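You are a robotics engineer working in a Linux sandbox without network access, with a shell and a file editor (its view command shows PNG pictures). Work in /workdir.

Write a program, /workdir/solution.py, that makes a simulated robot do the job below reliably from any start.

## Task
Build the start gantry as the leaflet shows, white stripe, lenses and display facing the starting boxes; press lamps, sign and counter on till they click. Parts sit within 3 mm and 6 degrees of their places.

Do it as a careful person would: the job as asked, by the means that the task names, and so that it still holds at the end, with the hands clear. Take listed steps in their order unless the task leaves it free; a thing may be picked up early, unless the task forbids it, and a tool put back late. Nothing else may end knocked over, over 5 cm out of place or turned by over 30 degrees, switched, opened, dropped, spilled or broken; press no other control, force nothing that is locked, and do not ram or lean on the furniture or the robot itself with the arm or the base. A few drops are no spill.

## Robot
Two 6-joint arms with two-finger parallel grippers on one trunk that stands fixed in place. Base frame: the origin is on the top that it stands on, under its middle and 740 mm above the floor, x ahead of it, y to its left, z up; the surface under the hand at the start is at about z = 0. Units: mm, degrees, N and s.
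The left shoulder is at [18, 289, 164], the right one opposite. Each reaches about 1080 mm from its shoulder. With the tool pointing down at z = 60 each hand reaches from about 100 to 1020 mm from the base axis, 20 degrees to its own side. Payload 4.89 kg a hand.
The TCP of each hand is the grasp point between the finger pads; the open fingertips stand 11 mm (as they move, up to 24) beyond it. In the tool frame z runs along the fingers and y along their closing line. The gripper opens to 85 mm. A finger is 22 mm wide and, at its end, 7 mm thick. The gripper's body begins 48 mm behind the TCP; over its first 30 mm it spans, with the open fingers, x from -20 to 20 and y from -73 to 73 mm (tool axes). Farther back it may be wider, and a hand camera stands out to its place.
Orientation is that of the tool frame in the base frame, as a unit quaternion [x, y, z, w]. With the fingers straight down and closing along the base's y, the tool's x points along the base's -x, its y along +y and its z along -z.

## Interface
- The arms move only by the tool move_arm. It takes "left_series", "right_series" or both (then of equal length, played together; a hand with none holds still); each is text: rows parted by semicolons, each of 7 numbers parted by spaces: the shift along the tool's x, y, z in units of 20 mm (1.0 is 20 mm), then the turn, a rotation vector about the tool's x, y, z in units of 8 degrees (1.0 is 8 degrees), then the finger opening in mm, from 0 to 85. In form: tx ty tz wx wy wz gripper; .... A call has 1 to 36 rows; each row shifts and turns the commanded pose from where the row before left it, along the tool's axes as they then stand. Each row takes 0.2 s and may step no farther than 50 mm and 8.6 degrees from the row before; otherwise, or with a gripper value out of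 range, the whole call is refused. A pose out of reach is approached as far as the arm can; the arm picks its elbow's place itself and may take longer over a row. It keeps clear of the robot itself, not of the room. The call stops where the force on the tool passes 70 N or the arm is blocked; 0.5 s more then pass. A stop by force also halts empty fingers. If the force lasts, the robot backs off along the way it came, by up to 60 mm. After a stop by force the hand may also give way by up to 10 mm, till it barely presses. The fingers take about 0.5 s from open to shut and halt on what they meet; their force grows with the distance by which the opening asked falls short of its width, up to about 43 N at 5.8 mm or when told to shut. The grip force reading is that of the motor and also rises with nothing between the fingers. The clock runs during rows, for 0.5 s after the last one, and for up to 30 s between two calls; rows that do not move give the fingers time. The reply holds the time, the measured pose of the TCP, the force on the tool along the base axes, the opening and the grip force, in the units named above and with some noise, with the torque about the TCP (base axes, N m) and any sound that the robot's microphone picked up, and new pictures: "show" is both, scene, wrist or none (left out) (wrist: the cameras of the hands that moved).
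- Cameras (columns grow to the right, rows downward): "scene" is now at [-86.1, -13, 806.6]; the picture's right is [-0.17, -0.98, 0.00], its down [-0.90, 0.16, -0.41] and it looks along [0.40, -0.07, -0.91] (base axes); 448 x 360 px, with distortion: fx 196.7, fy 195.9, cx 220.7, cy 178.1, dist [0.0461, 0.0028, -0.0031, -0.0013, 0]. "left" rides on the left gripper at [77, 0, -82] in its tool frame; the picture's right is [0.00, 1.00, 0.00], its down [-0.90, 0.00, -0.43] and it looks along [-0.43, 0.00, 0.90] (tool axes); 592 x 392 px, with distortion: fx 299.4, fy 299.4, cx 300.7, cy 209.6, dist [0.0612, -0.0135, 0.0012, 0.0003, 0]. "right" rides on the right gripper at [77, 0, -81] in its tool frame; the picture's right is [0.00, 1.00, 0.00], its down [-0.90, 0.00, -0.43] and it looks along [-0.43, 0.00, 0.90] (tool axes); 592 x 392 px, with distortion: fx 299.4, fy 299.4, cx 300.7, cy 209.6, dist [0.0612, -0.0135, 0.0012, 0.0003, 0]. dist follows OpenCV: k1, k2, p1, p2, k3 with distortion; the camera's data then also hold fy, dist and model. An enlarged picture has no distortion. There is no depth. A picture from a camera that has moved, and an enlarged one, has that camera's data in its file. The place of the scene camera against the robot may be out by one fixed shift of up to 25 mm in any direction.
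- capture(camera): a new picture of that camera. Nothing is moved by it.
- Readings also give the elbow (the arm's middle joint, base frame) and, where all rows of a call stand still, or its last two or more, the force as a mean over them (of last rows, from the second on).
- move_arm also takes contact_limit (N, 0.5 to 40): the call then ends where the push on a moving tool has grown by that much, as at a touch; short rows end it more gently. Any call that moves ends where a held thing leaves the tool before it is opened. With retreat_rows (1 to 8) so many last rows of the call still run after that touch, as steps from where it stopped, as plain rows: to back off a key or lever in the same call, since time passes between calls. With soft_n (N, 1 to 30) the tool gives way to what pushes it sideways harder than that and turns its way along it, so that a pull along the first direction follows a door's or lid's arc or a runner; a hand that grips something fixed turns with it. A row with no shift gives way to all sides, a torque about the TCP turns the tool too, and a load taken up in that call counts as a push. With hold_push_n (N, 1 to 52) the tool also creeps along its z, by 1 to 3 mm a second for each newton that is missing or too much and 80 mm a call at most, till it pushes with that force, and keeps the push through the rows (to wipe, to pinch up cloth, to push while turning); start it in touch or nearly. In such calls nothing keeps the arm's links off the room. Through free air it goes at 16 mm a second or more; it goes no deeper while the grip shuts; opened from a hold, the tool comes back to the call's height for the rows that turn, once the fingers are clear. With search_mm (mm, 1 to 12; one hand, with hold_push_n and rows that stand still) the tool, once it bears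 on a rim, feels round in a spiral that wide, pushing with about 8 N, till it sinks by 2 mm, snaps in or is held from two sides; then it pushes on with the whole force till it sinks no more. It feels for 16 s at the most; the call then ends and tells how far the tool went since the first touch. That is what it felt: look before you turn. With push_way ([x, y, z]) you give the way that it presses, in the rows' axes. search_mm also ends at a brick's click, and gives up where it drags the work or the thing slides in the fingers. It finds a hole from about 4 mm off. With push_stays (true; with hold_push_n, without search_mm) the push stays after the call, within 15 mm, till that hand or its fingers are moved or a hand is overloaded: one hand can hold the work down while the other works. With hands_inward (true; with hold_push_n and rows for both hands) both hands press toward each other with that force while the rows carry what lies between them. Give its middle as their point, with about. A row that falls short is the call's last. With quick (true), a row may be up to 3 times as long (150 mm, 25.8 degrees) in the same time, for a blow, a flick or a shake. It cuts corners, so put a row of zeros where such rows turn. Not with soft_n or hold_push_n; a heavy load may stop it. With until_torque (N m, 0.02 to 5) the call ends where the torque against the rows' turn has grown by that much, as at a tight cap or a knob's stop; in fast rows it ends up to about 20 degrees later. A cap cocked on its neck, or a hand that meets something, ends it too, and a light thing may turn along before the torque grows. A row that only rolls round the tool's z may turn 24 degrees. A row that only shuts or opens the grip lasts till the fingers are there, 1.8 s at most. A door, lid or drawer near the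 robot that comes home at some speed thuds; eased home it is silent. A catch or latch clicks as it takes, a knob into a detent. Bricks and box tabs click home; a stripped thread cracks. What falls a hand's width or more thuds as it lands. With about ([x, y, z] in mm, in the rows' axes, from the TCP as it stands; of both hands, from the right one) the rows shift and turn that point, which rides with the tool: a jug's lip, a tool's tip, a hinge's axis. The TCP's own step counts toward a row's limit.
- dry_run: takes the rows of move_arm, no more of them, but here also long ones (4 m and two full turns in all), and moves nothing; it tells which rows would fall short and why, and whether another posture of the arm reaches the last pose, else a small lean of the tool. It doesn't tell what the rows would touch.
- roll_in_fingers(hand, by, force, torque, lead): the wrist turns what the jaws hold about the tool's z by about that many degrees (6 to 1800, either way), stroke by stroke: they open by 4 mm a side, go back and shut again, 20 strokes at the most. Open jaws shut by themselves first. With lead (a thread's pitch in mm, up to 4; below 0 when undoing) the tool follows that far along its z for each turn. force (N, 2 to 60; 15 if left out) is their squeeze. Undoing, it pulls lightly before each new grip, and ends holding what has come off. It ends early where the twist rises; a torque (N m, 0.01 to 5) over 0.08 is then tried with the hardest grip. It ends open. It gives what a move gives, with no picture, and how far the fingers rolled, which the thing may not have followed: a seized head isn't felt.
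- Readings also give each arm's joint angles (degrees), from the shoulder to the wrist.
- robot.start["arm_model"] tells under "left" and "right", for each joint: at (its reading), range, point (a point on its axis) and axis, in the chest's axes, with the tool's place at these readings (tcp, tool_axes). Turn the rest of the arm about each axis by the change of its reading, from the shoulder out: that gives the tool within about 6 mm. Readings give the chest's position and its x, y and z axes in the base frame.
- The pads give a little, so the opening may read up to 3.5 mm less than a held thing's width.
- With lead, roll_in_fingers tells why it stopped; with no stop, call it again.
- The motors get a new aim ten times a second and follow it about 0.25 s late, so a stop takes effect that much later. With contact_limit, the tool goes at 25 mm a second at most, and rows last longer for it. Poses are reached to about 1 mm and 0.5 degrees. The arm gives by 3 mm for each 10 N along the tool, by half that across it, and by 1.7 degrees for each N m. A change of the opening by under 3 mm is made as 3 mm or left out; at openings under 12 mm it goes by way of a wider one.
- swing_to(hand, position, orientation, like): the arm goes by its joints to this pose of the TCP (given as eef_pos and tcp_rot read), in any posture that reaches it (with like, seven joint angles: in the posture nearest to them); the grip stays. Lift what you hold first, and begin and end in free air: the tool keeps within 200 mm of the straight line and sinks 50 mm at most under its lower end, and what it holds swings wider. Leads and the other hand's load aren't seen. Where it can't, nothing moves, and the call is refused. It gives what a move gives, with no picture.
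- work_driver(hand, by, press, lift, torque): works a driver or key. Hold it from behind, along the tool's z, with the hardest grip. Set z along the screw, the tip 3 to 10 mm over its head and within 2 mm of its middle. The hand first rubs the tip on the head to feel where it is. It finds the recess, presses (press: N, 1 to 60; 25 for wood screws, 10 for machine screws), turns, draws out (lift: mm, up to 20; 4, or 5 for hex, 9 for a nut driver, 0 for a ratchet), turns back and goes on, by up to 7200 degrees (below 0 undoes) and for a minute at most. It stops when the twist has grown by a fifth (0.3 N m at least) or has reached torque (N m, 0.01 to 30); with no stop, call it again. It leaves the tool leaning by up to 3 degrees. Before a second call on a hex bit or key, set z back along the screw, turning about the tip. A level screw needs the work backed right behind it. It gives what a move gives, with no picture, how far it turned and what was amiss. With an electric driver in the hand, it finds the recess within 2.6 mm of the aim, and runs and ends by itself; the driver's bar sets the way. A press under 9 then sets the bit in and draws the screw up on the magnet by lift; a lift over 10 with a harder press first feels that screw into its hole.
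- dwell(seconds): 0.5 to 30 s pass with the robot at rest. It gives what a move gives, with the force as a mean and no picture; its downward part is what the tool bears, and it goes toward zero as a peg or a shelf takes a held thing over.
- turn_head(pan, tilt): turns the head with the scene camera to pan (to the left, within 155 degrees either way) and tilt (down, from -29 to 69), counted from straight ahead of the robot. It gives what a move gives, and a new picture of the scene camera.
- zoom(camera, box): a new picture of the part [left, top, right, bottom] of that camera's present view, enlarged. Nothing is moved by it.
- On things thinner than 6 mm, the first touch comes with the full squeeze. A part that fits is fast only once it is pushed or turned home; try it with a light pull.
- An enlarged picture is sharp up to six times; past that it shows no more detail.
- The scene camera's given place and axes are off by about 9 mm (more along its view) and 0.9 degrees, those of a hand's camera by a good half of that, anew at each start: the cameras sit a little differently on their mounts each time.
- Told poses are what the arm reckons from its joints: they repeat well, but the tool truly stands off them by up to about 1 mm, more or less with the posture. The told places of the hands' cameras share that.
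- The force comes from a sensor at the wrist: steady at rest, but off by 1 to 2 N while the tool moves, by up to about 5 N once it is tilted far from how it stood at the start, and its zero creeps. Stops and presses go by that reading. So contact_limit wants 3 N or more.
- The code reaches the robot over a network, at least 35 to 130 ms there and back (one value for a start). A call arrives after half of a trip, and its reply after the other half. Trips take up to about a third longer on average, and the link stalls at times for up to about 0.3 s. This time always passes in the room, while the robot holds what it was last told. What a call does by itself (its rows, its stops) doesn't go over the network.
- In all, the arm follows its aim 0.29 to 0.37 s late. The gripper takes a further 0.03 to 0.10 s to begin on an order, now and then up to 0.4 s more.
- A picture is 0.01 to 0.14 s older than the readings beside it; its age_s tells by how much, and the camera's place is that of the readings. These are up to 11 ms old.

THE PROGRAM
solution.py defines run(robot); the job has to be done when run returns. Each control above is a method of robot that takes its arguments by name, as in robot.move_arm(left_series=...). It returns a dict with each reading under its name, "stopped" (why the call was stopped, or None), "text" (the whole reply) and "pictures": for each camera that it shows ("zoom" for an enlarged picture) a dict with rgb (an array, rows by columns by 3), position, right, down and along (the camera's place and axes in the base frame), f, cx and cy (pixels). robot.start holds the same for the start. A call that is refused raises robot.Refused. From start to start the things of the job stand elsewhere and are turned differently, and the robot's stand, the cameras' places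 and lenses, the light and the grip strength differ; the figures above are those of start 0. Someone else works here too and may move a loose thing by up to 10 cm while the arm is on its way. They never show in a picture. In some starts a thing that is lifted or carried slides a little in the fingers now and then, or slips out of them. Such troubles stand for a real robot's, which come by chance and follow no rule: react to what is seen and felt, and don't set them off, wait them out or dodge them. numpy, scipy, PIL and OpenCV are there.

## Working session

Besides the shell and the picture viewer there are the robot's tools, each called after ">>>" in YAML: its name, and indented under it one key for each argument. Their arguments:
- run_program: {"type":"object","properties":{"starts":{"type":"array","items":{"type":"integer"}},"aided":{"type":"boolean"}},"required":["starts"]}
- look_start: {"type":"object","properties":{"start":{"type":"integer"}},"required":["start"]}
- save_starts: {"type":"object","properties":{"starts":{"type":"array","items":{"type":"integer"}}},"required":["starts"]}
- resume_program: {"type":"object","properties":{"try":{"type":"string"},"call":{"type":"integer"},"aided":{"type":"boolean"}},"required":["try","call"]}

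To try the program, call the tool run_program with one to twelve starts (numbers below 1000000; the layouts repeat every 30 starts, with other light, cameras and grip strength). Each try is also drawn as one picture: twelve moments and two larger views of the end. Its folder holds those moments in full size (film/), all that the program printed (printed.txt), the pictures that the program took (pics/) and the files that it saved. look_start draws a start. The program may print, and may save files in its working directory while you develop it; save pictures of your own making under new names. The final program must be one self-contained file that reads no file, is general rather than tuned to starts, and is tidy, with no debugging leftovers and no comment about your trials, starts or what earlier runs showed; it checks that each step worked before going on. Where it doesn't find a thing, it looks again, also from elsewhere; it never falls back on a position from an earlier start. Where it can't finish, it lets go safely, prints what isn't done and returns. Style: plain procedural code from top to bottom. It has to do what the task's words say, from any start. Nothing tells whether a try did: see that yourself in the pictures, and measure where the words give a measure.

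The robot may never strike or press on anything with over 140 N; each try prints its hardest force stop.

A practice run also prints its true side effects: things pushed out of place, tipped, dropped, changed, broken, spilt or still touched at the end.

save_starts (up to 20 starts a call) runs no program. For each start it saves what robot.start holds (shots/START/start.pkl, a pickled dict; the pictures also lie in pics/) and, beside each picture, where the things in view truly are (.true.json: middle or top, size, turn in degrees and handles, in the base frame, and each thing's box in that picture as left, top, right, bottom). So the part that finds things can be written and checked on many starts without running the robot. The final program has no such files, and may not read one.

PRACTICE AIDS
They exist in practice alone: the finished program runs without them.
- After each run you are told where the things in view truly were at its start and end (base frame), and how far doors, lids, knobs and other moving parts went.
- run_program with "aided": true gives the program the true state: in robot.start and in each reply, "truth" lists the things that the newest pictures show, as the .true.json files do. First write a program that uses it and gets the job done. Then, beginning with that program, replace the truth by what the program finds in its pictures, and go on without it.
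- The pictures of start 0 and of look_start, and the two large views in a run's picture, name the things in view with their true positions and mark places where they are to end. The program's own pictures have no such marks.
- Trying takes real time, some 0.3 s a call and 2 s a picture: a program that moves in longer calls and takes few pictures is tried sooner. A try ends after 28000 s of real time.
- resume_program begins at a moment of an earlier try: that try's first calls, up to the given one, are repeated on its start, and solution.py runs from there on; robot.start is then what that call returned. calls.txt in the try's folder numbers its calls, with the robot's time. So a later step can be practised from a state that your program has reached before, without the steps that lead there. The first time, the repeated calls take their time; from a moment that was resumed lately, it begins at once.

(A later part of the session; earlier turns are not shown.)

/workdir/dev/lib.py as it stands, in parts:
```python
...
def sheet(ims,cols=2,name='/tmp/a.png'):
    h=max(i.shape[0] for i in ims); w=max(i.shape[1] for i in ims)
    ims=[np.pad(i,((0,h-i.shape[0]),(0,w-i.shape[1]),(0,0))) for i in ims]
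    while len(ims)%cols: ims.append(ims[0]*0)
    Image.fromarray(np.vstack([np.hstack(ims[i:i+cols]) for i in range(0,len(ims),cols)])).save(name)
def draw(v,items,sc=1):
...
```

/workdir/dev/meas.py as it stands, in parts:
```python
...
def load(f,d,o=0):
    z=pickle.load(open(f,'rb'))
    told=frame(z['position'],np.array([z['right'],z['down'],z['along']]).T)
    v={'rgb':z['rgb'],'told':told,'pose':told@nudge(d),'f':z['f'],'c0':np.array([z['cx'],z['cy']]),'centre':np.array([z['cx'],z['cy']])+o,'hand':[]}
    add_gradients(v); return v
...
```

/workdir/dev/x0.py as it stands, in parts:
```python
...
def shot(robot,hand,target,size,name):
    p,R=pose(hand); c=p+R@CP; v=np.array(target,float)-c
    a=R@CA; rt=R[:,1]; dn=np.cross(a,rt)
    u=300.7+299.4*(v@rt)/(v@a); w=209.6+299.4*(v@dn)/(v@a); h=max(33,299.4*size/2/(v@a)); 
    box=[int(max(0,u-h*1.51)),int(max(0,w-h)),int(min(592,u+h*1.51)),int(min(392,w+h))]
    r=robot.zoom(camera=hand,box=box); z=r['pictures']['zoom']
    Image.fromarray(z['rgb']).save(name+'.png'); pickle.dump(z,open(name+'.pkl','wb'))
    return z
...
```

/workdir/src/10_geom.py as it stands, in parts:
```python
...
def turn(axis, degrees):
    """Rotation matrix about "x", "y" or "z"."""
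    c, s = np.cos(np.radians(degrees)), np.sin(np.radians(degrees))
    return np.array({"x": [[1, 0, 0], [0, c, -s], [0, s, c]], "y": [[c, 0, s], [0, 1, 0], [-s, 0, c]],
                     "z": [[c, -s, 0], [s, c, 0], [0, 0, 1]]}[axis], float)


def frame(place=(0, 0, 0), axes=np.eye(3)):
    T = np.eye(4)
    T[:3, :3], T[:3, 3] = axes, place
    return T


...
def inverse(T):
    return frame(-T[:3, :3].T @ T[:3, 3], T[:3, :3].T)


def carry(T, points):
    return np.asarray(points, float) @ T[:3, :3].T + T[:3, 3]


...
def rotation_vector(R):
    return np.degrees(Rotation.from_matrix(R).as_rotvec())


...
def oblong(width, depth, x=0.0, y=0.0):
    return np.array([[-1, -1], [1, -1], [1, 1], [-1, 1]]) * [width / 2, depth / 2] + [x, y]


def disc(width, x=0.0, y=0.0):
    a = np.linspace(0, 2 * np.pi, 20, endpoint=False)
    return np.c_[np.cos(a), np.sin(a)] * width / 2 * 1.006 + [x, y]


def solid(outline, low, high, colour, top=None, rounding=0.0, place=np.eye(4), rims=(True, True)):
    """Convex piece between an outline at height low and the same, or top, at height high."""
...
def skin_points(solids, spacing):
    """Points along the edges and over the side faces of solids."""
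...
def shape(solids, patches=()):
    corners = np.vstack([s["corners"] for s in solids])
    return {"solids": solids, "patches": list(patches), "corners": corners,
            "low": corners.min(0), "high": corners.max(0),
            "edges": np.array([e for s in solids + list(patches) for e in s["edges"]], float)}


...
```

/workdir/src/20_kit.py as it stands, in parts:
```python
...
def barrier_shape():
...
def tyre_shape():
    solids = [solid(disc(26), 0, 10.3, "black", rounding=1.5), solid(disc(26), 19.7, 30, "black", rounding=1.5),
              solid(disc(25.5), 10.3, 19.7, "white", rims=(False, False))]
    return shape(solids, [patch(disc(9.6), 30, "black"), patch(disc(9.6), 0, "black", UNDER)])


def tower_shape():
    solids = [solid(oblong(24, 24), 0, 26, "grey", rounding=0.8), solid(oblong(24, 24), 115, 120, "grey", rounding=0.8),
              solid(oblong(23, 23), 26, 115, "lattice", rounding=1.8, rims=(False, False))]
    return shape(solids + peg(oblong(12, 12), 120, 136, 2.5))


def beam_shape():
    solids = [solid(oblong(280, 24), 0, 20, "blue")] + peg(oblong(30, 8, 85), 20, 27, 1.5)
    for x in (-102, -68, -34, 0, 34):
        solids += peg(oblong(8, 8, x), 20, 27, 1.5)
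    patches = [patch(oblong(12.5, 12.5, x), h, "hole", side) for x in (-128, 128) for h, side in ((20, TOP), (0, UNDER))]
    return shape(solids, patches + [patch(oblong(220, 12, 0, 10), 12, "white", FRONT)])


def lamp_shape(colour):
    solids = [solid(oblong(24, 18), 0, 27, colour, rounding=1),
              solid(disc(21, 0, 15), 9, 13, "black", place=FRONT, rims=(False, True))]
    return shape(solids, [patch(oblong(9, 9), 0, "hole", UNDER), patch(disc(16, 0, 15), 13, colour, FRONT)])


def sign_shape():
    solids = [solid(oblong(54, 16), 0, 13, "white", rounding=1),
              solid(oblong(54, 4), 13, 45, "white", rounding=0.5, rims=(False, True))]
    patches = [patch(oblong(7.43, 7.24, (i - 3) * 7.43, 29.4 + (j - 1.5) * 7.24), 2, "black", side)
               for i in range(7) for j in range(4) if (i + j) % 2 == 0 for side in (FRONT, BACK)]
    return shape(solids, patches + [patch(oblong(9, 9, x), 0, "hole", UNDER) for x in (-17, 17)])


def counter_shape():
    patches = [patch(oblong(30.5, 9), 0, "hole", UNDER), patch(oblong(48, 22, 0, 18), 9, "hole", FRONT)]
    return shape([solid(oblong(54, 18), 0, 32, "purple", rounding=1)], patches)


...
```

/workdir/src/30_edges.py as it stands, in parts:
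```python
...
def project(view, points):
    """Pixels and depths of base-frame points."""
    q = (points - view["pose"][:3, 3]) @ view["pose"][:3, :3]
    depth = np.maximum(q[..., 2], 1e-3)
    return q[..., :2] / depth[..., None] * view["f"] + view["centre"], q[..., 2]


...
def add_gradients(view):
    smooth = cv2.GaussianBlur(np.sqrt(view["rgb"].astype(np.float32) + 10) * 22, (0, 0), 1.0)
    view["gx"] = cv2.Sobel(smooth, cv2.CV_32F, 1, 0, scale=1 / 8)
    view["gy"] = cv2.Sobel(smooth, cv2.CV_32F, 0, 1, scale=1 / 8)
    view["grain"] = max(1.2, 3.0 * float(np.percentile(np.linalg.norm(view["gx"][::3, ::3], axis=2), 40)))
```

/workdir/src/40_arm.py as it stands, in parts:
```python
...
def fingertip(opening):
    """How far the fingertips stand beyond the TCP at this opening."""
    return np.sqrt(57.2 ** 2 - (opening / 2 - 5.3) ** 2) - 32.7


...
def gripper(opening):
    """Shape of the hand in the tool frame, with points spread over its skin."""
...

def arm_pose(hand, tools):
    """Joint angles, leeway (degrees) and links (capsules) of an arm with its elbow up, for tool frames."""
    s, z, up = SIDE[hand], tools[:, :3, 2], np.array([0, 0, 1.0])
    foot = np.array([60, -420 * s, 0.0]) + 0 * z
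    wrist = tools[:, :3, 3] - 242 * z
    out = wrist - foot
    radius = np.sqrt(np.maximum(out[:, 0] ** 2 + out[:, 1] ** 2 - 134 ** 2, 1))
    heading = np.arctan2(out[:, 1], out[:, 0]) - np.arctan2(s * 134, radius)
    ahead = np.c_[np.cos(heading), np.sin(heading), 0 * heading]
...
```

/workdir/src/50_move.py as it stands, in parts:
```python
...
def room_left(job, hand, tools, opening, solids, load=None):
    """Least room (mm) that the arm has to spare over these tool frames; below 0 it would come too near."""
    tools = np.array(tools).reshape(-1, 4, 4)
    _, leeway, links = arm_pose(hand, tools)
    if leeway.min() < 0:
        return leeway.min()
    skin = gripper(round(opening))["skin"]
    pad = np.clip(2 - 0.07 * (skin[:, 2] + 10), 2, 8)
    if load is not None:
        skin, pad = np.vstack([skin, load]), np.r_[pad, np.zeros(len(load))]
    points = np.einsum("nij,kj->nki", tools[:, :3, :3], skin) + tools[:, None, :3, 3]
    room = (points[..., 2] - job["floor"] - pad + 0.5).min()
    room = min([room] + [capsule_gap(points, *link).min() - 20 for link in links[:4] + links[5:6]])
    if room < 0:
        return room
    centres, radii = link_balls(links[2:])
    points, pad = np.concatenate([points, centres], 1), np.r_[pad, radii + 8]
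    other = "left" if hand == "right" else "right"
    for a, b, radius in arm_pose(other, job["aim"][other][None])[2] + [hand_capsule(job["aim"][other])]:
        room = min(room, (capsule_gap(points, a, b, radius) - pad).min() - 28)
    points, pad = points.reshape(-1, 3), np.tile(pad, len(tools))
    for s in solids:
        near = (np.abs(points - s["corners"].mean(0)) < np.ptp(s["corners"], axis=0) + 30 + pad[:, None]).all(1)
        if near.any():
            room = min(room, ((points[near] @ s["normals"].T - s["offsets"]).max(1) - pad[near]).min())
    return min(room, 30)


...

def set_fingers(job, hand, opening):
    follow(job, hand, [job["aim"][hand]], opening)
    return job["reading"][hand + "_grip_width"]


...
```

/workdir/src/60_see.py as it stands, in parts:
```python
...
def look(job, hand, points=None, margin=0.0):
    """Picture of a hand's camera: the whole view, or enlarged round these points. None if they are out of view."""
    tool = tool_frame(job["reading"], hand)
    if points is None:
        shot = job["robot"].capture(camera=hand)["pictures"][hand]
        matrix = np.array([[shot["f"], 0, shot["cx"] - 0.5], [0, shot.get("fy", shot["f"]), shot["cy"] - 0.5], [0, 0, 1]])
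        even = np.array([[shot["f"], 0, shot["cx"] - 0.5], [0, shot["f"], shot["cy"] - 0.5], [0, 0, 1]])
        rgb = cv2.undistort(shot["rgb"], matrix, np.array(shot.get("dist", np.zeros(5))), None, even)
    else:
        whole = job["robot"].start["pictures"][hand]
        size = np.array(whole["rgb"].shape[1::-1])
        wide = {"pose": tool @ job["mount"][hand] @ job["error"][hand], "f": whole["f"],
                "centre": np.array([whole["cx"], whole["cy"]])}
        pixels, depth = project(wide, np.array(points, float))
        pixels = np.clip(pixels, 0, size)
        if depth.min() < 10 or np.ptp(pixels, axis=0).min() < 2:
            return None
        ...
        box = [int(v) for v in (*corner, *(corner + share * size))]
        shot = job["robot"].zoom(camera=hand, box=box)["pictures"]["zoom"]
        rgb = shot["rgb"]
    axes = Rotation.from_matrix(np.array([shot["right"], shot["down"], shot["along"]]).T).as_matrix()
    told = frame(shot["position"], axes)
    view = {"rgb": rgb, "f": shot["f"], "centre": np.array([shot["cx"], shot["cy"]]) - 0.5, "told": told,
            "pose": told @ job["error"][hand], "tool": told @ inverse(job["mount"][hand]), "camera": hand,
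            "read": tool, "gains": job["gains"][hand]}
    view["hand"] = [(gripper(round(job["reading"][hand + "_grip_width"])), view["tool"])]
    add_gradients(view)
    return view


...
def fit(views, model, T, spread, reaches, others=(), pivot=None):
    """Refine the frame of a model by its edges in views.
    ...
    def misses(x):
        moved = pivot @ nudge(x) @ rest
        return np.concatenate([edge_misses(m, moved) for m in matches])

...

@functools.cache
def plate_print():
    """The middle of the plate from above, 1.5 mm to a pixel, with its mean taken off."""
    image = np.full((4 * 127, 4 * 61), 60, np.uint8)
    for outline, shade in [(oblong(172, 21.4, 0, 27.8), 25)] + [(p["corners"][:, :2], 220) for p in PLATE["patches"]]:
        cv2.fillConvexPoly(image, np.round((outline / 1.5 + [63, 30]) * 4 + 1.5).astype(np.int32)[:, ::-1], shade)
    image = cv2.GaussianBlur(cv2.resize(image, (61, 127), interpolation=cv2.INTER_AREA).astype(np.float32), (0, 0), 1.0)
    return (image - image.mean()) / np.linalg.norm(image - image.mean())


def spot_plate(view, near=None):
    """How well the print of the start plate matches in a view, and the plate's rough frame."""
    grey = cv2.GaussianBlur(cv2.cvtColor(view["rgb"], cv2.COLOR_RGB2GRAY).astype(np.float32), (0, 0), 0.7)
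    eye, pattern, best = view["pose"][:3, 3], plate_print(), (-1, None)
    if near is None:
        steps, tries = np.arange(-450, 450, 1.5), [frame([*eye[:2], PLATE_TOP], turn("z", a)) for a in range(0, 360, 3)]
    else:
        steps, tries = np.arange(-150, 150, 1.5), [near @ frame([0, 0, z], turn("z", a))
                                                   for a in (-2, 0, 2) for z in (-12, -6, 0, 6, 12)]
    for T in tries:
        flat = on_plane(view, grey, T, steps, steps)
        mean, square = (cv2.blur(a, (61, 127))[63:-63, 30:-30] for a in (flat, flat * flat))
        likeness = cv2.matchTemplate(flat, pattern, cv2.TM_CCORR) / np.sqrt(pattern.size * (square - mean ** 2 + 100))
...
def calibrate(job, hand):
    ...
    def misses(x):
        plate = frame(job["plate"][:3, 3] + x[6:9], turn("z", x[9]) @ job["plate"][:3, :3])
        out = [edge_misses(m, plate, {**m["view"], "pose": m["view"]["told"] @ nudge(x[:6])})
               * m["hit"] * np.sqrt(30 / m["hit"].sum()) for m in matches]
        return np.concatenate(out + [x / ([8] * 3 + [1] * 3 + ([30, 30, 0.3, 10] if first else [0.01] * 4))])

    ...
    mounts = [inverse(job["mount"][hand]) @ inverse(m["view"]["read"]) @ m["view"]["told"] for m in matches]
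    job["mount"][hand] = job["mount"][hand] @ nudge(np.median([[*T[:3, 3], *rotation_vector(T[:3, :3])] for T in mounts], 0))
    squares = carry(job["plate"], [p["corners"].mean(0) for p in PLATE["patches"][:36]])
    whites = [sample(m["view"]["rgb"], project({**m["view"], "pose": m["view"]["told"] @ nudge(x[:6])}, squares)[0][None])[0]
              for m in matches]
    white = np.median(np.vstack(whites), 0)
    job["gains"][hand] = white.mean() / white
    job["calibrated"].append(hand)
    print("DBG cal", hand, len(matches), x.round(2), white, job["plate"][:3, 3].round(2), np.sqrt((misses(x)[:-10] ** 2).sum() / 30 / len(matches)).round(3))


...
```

View /tmp/a.png

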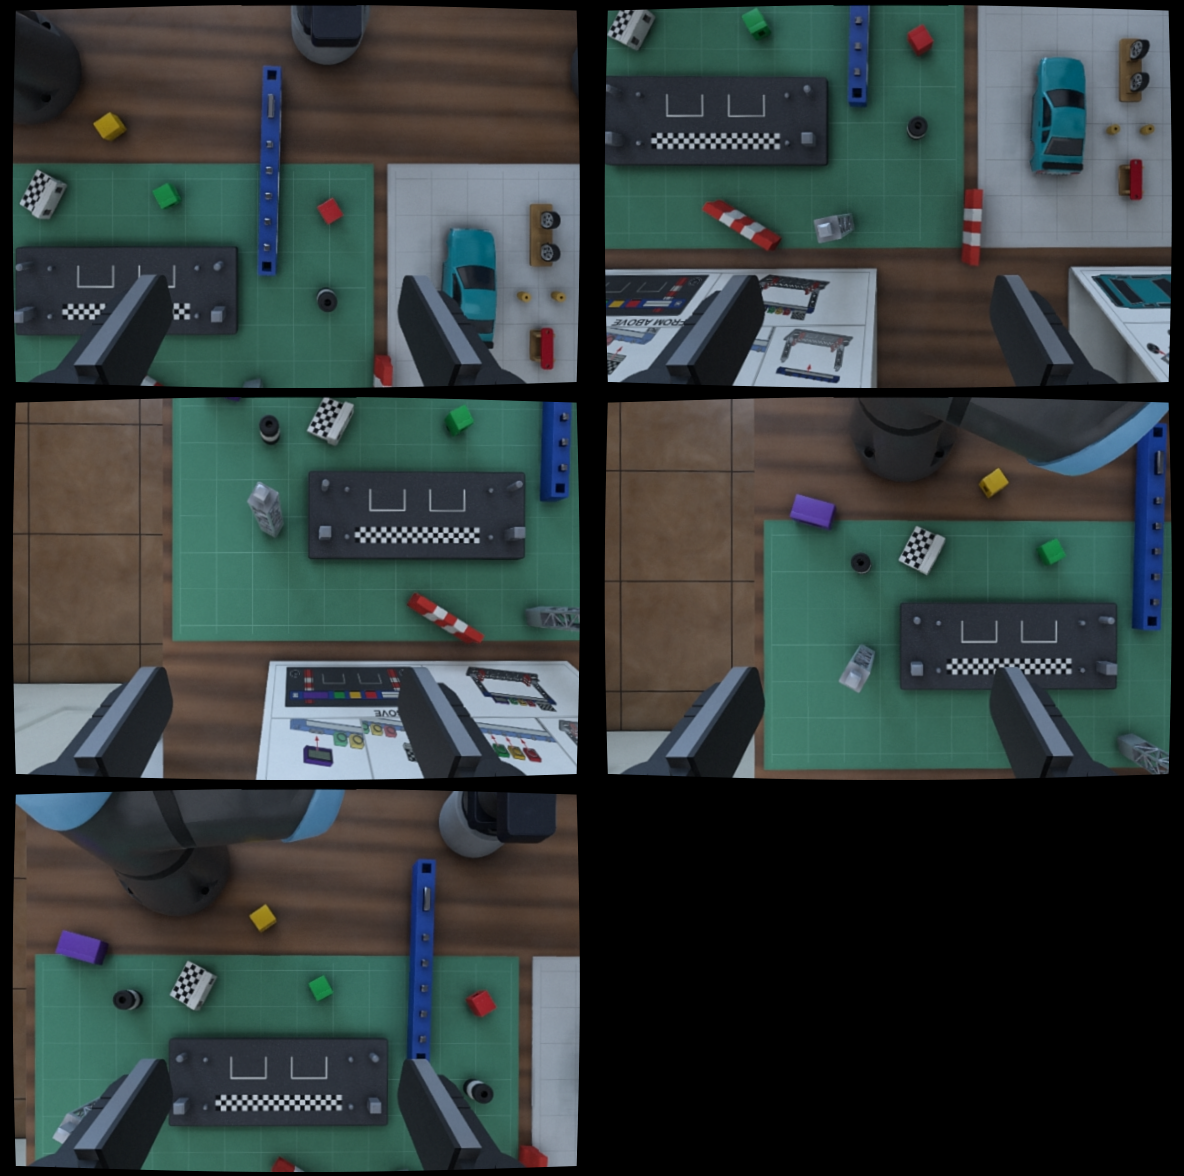

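```bash
cd /workdir; cat >> dev/lib.py <<'E'
def survey_data(n):
    f=sorted(glob.glob(f'/workdir/runs/01[01]_start{n}/survey.pkl'))[-1]; d=pickle.load(open(f,'rb'))
    for v in d['views']+[z[2] for z in d['zooms']]:
        v['hand']=[(gripper(85),v['tool'])]; add_gradients(v)
    return d
STARTS=[0,1,2,3,4,5,6,9,10,12,14,16,18,19]
SHAPES={'barrier':barrier_shape(),'tyre':tyre_shape(),'tower':tower_shape(),'beam':beam_shape(),'red':lamp_shape('red'),'yellow':lamp_shape('yellow'),'green':lamp_shape('green'),'sign':sign_shape(),'counter':counter_shape()}
def short(name):
    for k in ('barrier','tyre','tower','beam','sign','counter'):
        if k in name: return k
    if 'lamp' in name: return name.split()[0]
def true_pose(th):
    k=short(th['name']); m=SHAPES[k]
    R=turn('z',th['yaw'])@turn('x',{'sign':100.6}.get(k,90) if th['tilt']>45 else 0)
    return frame(np.array(th['centre'])-R@((m['low']+m['high'])/2),R)
E
cat > /tmp/t.py <<'E'
exec(open('/workdir/dev/lib.py').read())
ims=[]
d=survey_data(2)
for key,i,v in d['zooms']:
    th=d['truth'][key]; k=short(th['name']); T0=true_pose(th)
    T,fd,_=fit([v],SHAPES[k],T0,[3,3,.5,1,1,3],(2,1,.7))
    print(k,round(fd,2),T[:3,3]-T0[:3,3],rotation_vector(T[:3,:3]@T0[:3,:3].T))
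    im=draw(v,[(SHAPES[k],T)]); ims.append(im[:,100:492])
sheet(ims,4)
E
python3 /tmp/t.py
```

```text
tyre 0.99 [-0.28  0.9  -0.05] [ 0.14 -0.53  0.02]
beam 0.78 [ 0.02  1.28 -0.  ] [ 0.03 -0.02  0.39]
red 0.99 [ 0.26  0.47 -0.01] [ 0.01 -0.03  0.34]
green 0.89 [-0.23  1.94  0.02] [ 0.15 -0.24  0.41]
barrier 0.93 [ 0.22  1.22 -0.  ] [ 0.31  0.08 -0.15]
tower 0.79 [-0.26  1.28 -0.  ] [-0.04  0.03 -0.04]
barrier 0.26 [ 0.65  0.54 -0.  ] [ 0.   -0.01 -0.33]
tower 0.53 [ 1.05  1.08 -0.  ] [ 0.2  -0.11  0.01]
tyre 0.94 [ 0.22  0.15 -0.05] [-0.28  0.42 -0.03]
yellow 0.95 [ 1.1   0.27 -0.1 ] [ 0.3   0.28 -0.24]
sign 0.97 [0.85 0.77 0.01] [ 0.08 -0.1  -0.5 ]
counter 0.71 [ 0.94  0.71 -0.09] [ 0.1   0.04 -0.1 ]
```

View /tmp/a.png

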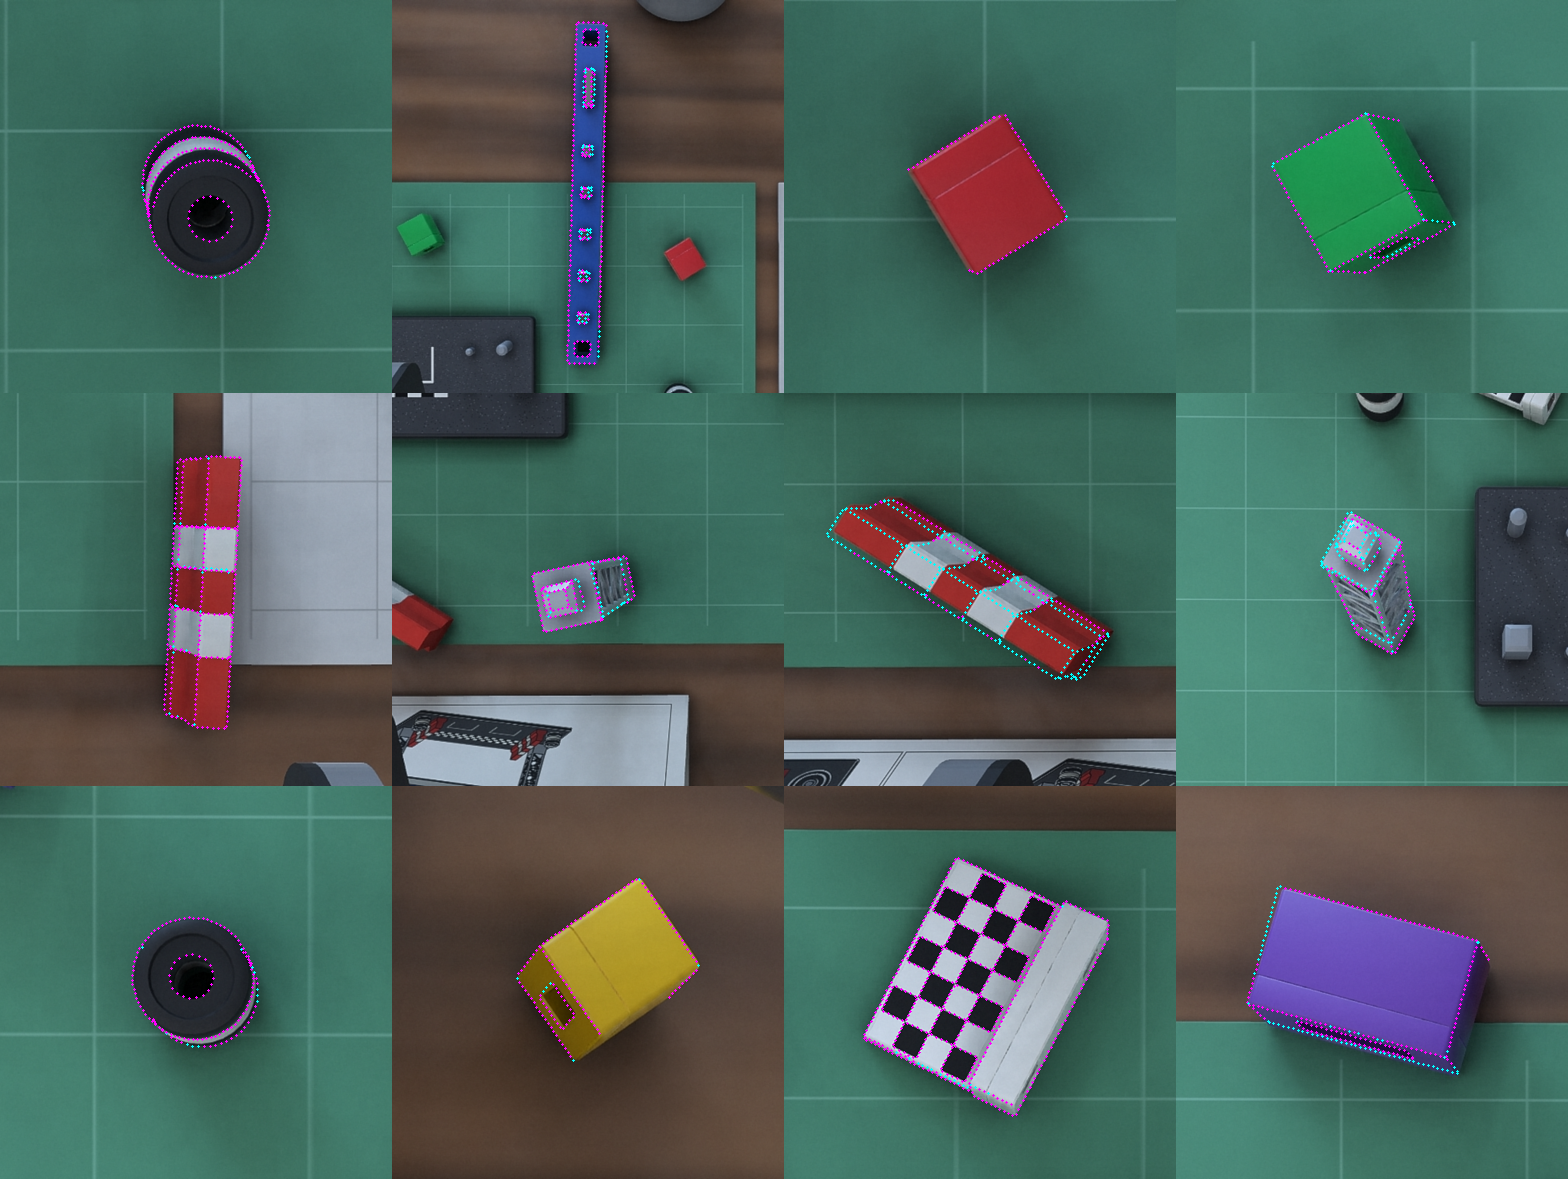

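```bash
cd /workdir; cat > /tmp/t.py <<'E'
exec(open('/workdir/dev/lib.py').read())
for n in STARTS:
    d=survey_data(n); out=[]
    for key,i,v in d['zooms']:
        th=d['truth'][key]; k=short(th['name']); T0=true_pose(th)
        T,fd,_=fit([v],SHAPES[k],T0,[5,5,.3,1,1,3],(5,3,2,1,.7))
        e=T[:3,3]-T0[:3,3]
        out.append(f"{k[:3]} {fd:.2f} {e[0]:.1f},{e[1]:.1f}")
    print(n,' | '.join(out))
E
python3 /tmp/t.py
```

```text
0 tyr 0.88 1.1,-0.5 | tow 0.80 -0.1,-0.2 | red 1.00 0.7,-0.0 | yel 0.97 0.1,0.1 | bar 0.93 -0.2,0.3 | bar 0.74 1.2,0.1 | gre 0.96 1.0,-0.1 | tyr 0.94 -0.5,-0.7 | tow 0.87 0.4,-0.2 | sig 0.91 0.4,-0.9 | cou 0.98 0.8,0.1 | bea 0.83 0.1,-0.9
1 bar 0.00 0.0,0.0 | tow 0.00 0.0,0.0 | yel 0.00 0.0,0.0 | gre 0.00 0.0,0.0 | tyr 0.00 0.0,0.0 | red 0.00 0.0,0.0 | bar 0.00 0.0,0.0 | tyr 0.00 0.0,0.0 | tow 0.00 0.0,0.0 | cou 0.00 0.0,0.0 | bea 0.00 0.0,0.0 | sig 0.00 0.0,0.0
2 tyr 0.99 -0.3,0.9 | bea 0.78 0.1,1.3 | red 0.99 0.3,0.5 | gre 0.89 -0.2,2.0 | bar 0.93 0.2,1.2 | tow 0.81 -0.3,1.3 | bar 0.91 -0.7,2.6 | tow 0.68 1.2,1.2 | tyr 0.94 0.2,0.1 | yel 0.95 1.1,0.3 | sig 0.97 0.9,0.8 | cou 0.70 1.0,0.8
3 tyr 0.00 0.0,0.0 | tow 0.00 0.0,0.0 | red 0.00 0.0,0.0 | gre 0.00 0.0,0.0 | bar 0.00 0.0,0.0 | yel 0.00 0.0,0.0 | cou 0.00 0.0,0.0 | tow 0.00 0.0,0.0 | sig 0.00 0.0,0.0 | bar 0.00 0.0,0.0 | tyr 0.00 0.0,0.0 | bea 0.00 0.0,0.0
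4 bar 0.94 1.2,-0.3 | tow 0.56 0.2,-0.1 | yel 1.00 -0.3,-0.1 | gre 0.98 0.0,-0.3 | tyr 0.87 0.4,-0.3 | red 0.91 -0.8,-0.5 | bar 0.83 -0.4,-0.2 | tyr 0.97 -0.8,-0.6 | tow 0.76 -0.1,-0.5 | cou 0.88 -0.9,-0.8 | bea 0.84 -0.1,-1.5 | sig 0.94 -0.2,-0.5
5 bar 0.91 -0.8,0.1 | tyr 0.98 -0.4,-0.4 | bea 0.83 -0.1,1.1 | red 0.96 0.1,0.2 | gre 0.86 0.2,-0.3 | tow 0.87 -1.0,-0.4 | cou 0.95 -0.2,-0.1 | bar 0.88 -0.8,-0.0 | tyr 0.94 -0.3,0.1 | tow 0.78 -0.9,-0.4 | sig 0.93 -0.8,-0.1 | yel 0.53 -1.6,-0.8
6 tyr 0.97 -0.6,1.0 | tow 0.70 -1.3,1.0 | gre 0.96 -0.8,1.4 | cou 0.99 1.4,0.1 | bar 0.93 0.3,-0.1 | red 0.95 1.5,0.8 | yel 1.00 -0.4,-0.3 | bar 0.93 -0.6,-0.5 | tyr 0.90 0.3,-1.2 | tow 0.75 0.5,-0.2 | sig 0.88 0.8,0.6 | bea 0.54 0.0,-0.7
9 tow 0.65 -0.5,-1.0 | red 0.89 -0.8,-0.8 | yel 0.98 0.4,-0.0 | gre 0.93 -0.8,-0.5 | tyr 0.88 -0.5,-0.8 | bar 0.80 0.3,-0.7 | bar 0.92 -1.4,-0.7 | tow 0.73 -0.6,-0.3 | tyr 0.94 -0.4,-0.1 | bea 0.78 0.3,-0.4 | sig 0.92 -0.5,-0.8 | cou 0.98 -0.6,-0.3
10 bar 0.86 -0.1,-1.4 | tyr 0.96 0.5,-1.7 | tow 0.72 -0.4,-1.8 | red 0.96 -0.2,-1.2 | gre 0.87 -0.7,-1.1 | yel 0.96 -0.6,-0.0 | bar 0.91 0.1,-0.3 | tow 0.70 -0.1,-0.5 | sig 0.89 -0.2,-0.7 | tyr 0.96 0.5,-0.4 | cou 0.99 0.7,-0.5 | bea 0.83 0.8,-0.1
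12 bar 0.00 0.0,0.0 | tow 0.00 0.0,0.0 | red 0.00 0.0,0.0 | yel 0.00 0.0,0.0 | gre 0.00 0.0,0.0 | bar 0.00 0.0,0.0 | tyr 0.00 0.0,0.0 | tow 0.00 0.0,0.0 | sig 0.00 0.0,0.0 | bea 0.00 0.0,0.0 | tyr 0.00 0.0,0.0 | cou 0.00 0.0,0.0
14 bar 0.82 -0.2,0.2 | tow 0.83 -0.5,0.6 | yel 0.97 -0.5,0.6 | tyr 0.90 -0.7,0.8 | red 0.93 -0.7,1.2 | gre 0.96 -0.5,0.3 | bar 0.91 -0.4,0.9 | tow 0.76 -0.3,1.0 | sig 0.98 -0.4,0.6 | cou 0.68 -1.2,0.6 | tyr 0.96 -0.5,1.1 | bea 0.77 -0.6,-0.1
16 tyr 0.97 0.1,-1.3 | tow 0.73 0.1,-1.4 | bea 0.83 -1.3,0.0 | gre 0.98 0.0,-0.7 | red 0.97 -0.7,-0.8 | bar 0.92 0.7,-1.0 | tyr 0.99 0.4,-0.8 | tow 0.75 1.0,0.4 | sig 0.95 -0.8,-0.6 | bar 0.84 -0.6,0.1 | yel 0.56 0.5,-0.4 | cou 0.77 1.2,0.2
18 bar 0.00 0.0,0.0 | tyr 0.00 0.0,0.0 | tow 0.00 0.0,0.0 | yel 0.00 0.0,0.0 | gre 0.00 0.0,0.0 | red 0.00 0.0,0.0 | sig 0.00 0.0,0.0 | bar 0.00 0.0,0.0 | tyr 0.00 0.0,0.0 | tow 0.00 0.0,0.0 | bea 0.00 0.0,0.0 | cou 0.00 0.0,0.0
19 bar 0.94 -2.1,0.5 | bea 0.79 -0.4,0.3 | yel 0.97 -0.7,0.4 | tyr 0.93 -0.8,0.2 | tow 0.82 -0.4,0.3 | red 0.97 -0.3,0.0 | gre 0.93 -0.9,1.0 | bar 0.73 -1.4,0.5 | tyr 0.99 -0.5,0.5 | tow 0.67 -0.8,0.3 | sig 0.91 -1.4,0.1 | cou 0.74 -0.8,0.5
```

```bash
cd /workdir; python3 - <<'E'
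p='src/60_see.py'; s=open(p).read()
s=s.replace('''view["hand"] = [(gripper(round(job["reading"][hand + "_grip_width"])), view["tool"])]''','''view["hand"] = [(fingers(round(job["reading"][hand + "_grip_width"])), view["tool"])]''')
s=s.replace('''        rgb = cv2.undistort(shot["rgb"], matrix, np.array(shot.get("dist", np.zeros(5))), None, even)
''','''        maps = cv2.initUndistortRectifyMap(matrix, np.array(shot.get("dist", np.zeros(5))), None, even,
                                           shot["rgb"].shape[1::-1], cv2.CV_32FC1)
        rgb = cv2.remap(shot["rgb"], *maps, cv2.INTER_LINEAR, borderMode=cv2.BORDER_REPLICATE)
''')
s=s.replace('''    print("DBG cal", hand, len(matches), x.round(2), white, job["plate"][:3, 3].round(2), np.sqrt((misses(x)[:-10] ** 2).sum() / 30 / len(matches)).round(3))
''','')
open(p,'w').write(s)
p='src/40_arm.py'; s=open(p).read()
a=s.index('@functools.cache\ndef gripper'); b=s.index('def arm_pose')
s=s[:a]+'''@functools.cache
def fingers(opening):
    """Shape of the two fingers with their links, in the tool frame."""
    tip, half, solids = fingertip(opening), opening / 2, []
    wide = max(half + 31, 67)
    for s in (-1, 1):
        solids += [solid(oblong(22, 7, 0, s * (half + 3.5)), tip - 38, tip, "black"),
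                   solid(oblong(17, 6, 0, s * (half + 10)), tip - 38, tip - 6, "black"),
                   solid(oblong(38, wide - 8, 0, s * (wide + 8) / 2), tip - 96, tip - 38, "black",
                         top=oblong(32, 30, 0, s * (half + 15)))]
    return shape(solids)


@functools.cache
def hand_skin(opening):
    """Points spread over the whole hand and its camera, in the tool frame."""
    body = [solid(oblong(40, 84), -105, -48, "black"), solid(disc(78)[::2], -200, -104, "black"),
            solid(oblong(26, 36, -41), -122, -83, "black"), solid(oblong(66, 28, 68), -122, -86, "black")]
    return skin_points(body + fingers(opening)["solids"], 16)


'''+s[b:]
open(p,'w').write(s)
p='src/50_move.py'; s=open(p).read()
s=s.replace('gripper(round(opening))["skin"]','hand_skin(round(opening))')
open(p,'w').write(s)
p='dev/lib.py'; s=open(p).read()
s=s.replace('gripper(','fingers(')
open(p,'w').write(s)
E
cat > /tmp/t.py <<'E'
exec(open('/workdir/dev/lib.py').read())
import collections
COL=["red","yellow","green","blue","purple","white","grey","black","lattice","hole"]
def paint(view,model,T):
    im=np.full(view['rgb'].shape[:2],255,np.uint8)
    eye=carry(inverse(T),view['pose'][:3,3])
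    for s in sorted(model['solids'],key=lambda s:-np.linalg.norm(s['corners'].mean(0)-eye)):
        px=project(view,carry(T,s['corners']))[0]
        cv2.fillConvexPoly(im,cv2.convexHull(np.round(px).astype(np.int32)),COL.index(s['colour']))
    for p in model['patches']:
        if (eye-p['corners'][0])@p['normal']>0:
            cv2.fillConvexPoly(im,np.round(project(view,carry(T,p['corners']))[0]).astype(np.int32),COL.index(p['colour']))
    return im
acc=collections.defaultdict(list)
for n in STARTS:
    d=survey_data(n)
    for key,i,v in d['zooms']:
        th=d['truth'][key]; k=short(th['name']); T0=true_pose(th)
        T,fd,_=fit([v],SHAPES[k],T0,[5,5,.3,1,1,3],(5,3,2,1,.7))
        lab=paint(v,SHAPES[k],T)
        hsv=cv2.cvtColor((v['rgb']*v['gains']/255).astype(np.float32),cv2.COLOR_RGB2HSV)
        hsv[...,0]=(hsv[...,0]+30)%360-30
        for c,name in enumerate(COL):
            m=cv2.erode((lab==c).astype(np.uint8),np.ones((3,3)))>0
            if m.sum()>20: acc[(name,k if name in('white','black','grey','red') else '')].append(hsv[m][np.random.randint(m.sum(),size=200)])
        m=cv2.dilate((lab<255).astype(np.uint8),np.ones((9,9)))==0
        h=hsv[m]; 
        for name,sel in (('mat',(h[:,0]>100)&(h[:,0]<200)&(h[:,1]>.2)),('wood',(h[:,0]>8)&(h[:,0]<40)&(h[:,1]>.2))):
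            if sel.sum()>5000: acc[(name,'')].append(h[sel][np.random.randint(sel.sum(),size=200)])
for k,a in sorted(acc.items()):
    a=np.vstack(a); print(k,*[np.percentile(a[:,j],[1,10,50,90,99]).round(2) for j in range(3)])
E
python3 /tmp/t.py
```

```text
('black', 'sign') [ 41.1  197.49 216.24 240.   270.15] [0.02 0.05 0.12 0.21 0.35] [0.08 0.1  0.16 0.21 0.93]
('black', 'tyre') [ 18.72 164.05 211.68 231.78 265.94] [0.02 0.06 0.12 0.26 0.74] [0.01 0.09 0.18 0.24 0.51]
('blue', '') [200.44 218.74 221.75 223.32 246.22] [0.05 0.6  0.72 0.76 0.83] [0.24 0.39 0.56 0.65 0.87]
('green', '') [117.48 139.09 141.54 144.91 154.19] [0.31 0.65 0.73 0.82 0.94] [0.25 0.4  0.6  0.75 0.8 ]
('grey', 'beam') [ 22.19 211.55 224.13 244.31 270.94] [0.02 0.05 0.11 0.42 1.  ] [0.1  0.23 0.36 0.58 1.04]
('grey', 'tower') [153.14 181.86 211.9  222.87 239.1 ] [0.02 0.05 0.09 0.22 0.26] [0.33 0.43 0.62 0.81 0.94]
('hole', '') [ -3.26   0.37 160.61 256.41 266.31] [0.02 0.04 0.76 1.   1.  ] [0.02 0.08 0.29 0.58 0.89]
('lattice', '') [156.04 168.63 199.24 212.56 225.24] [0.04 0.09 0.16 0.23 0.36] [0.23 0.34 0.45 0.64 0.81]
('mat', '') [144.89 151.47 154.47 157.17 162.22] [0.32 0.41 0.43 0.45 0.6 ] [0.24 0.38 0.48 0.59 0.69]
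('purple', '') [207.16 257.97 262.93 264.52 275.  ] [0.11 0.5  0.58 0.62 0.65] [0.24 0.48 0.62 0.73 0.96]
('red', 'barrier') [ -0.09   1.05   2.14   3.15 199.6 ] [0.11 0.68 0.73 0.77 0.79] [0.17 0.42 0.64 0.8  0.93]
('red', 'red') [-4.95 -3.3  -2.39  0.93 17.31] [0.32 0.66 0.72 0.76 0.83] [0.31 0.5  0.73 0.82 0.95]
('white', 'barrier') [ -7.92  27.85  75.97 199.16 258.72] [0.   0.01 0.03 0.08 0.14] [0.2  0.53 0.76 0.9  1.02]
('white', 'beam') [-23.68   6.71 193.51 273.12 327.36] [0.01 0.02 0.05 0.18 0.27] [0.43 0.47 0.52 0.65 0.72]
('white', 'sign') [ -4.89  22.83  72.08 210.35 288.66] [0.   0.01 0.02 0.07 0.12] [0.47 0.65 0.84 0.96 1.04]
('white', 'tyre') [ 20.52  68.18 148.11 195.57 202.08] [0.02 0.03 0.06 0.11 0.13] [0.33 0.44 0.57 0.79 0.89]
('wood', '') [16.02 19.84 22.89 26.74 30.13] [0.25 0.32 0.37 0.41 0.45] [0.22 0.3  0.39 0.52 0.62]
('yellow', '') [39.98 44.92 47.04 49.59 65.55] [0.42 0.68 0.79 0.83 0.93] [0.34 0.59 0.81 0.93 0.98]
```

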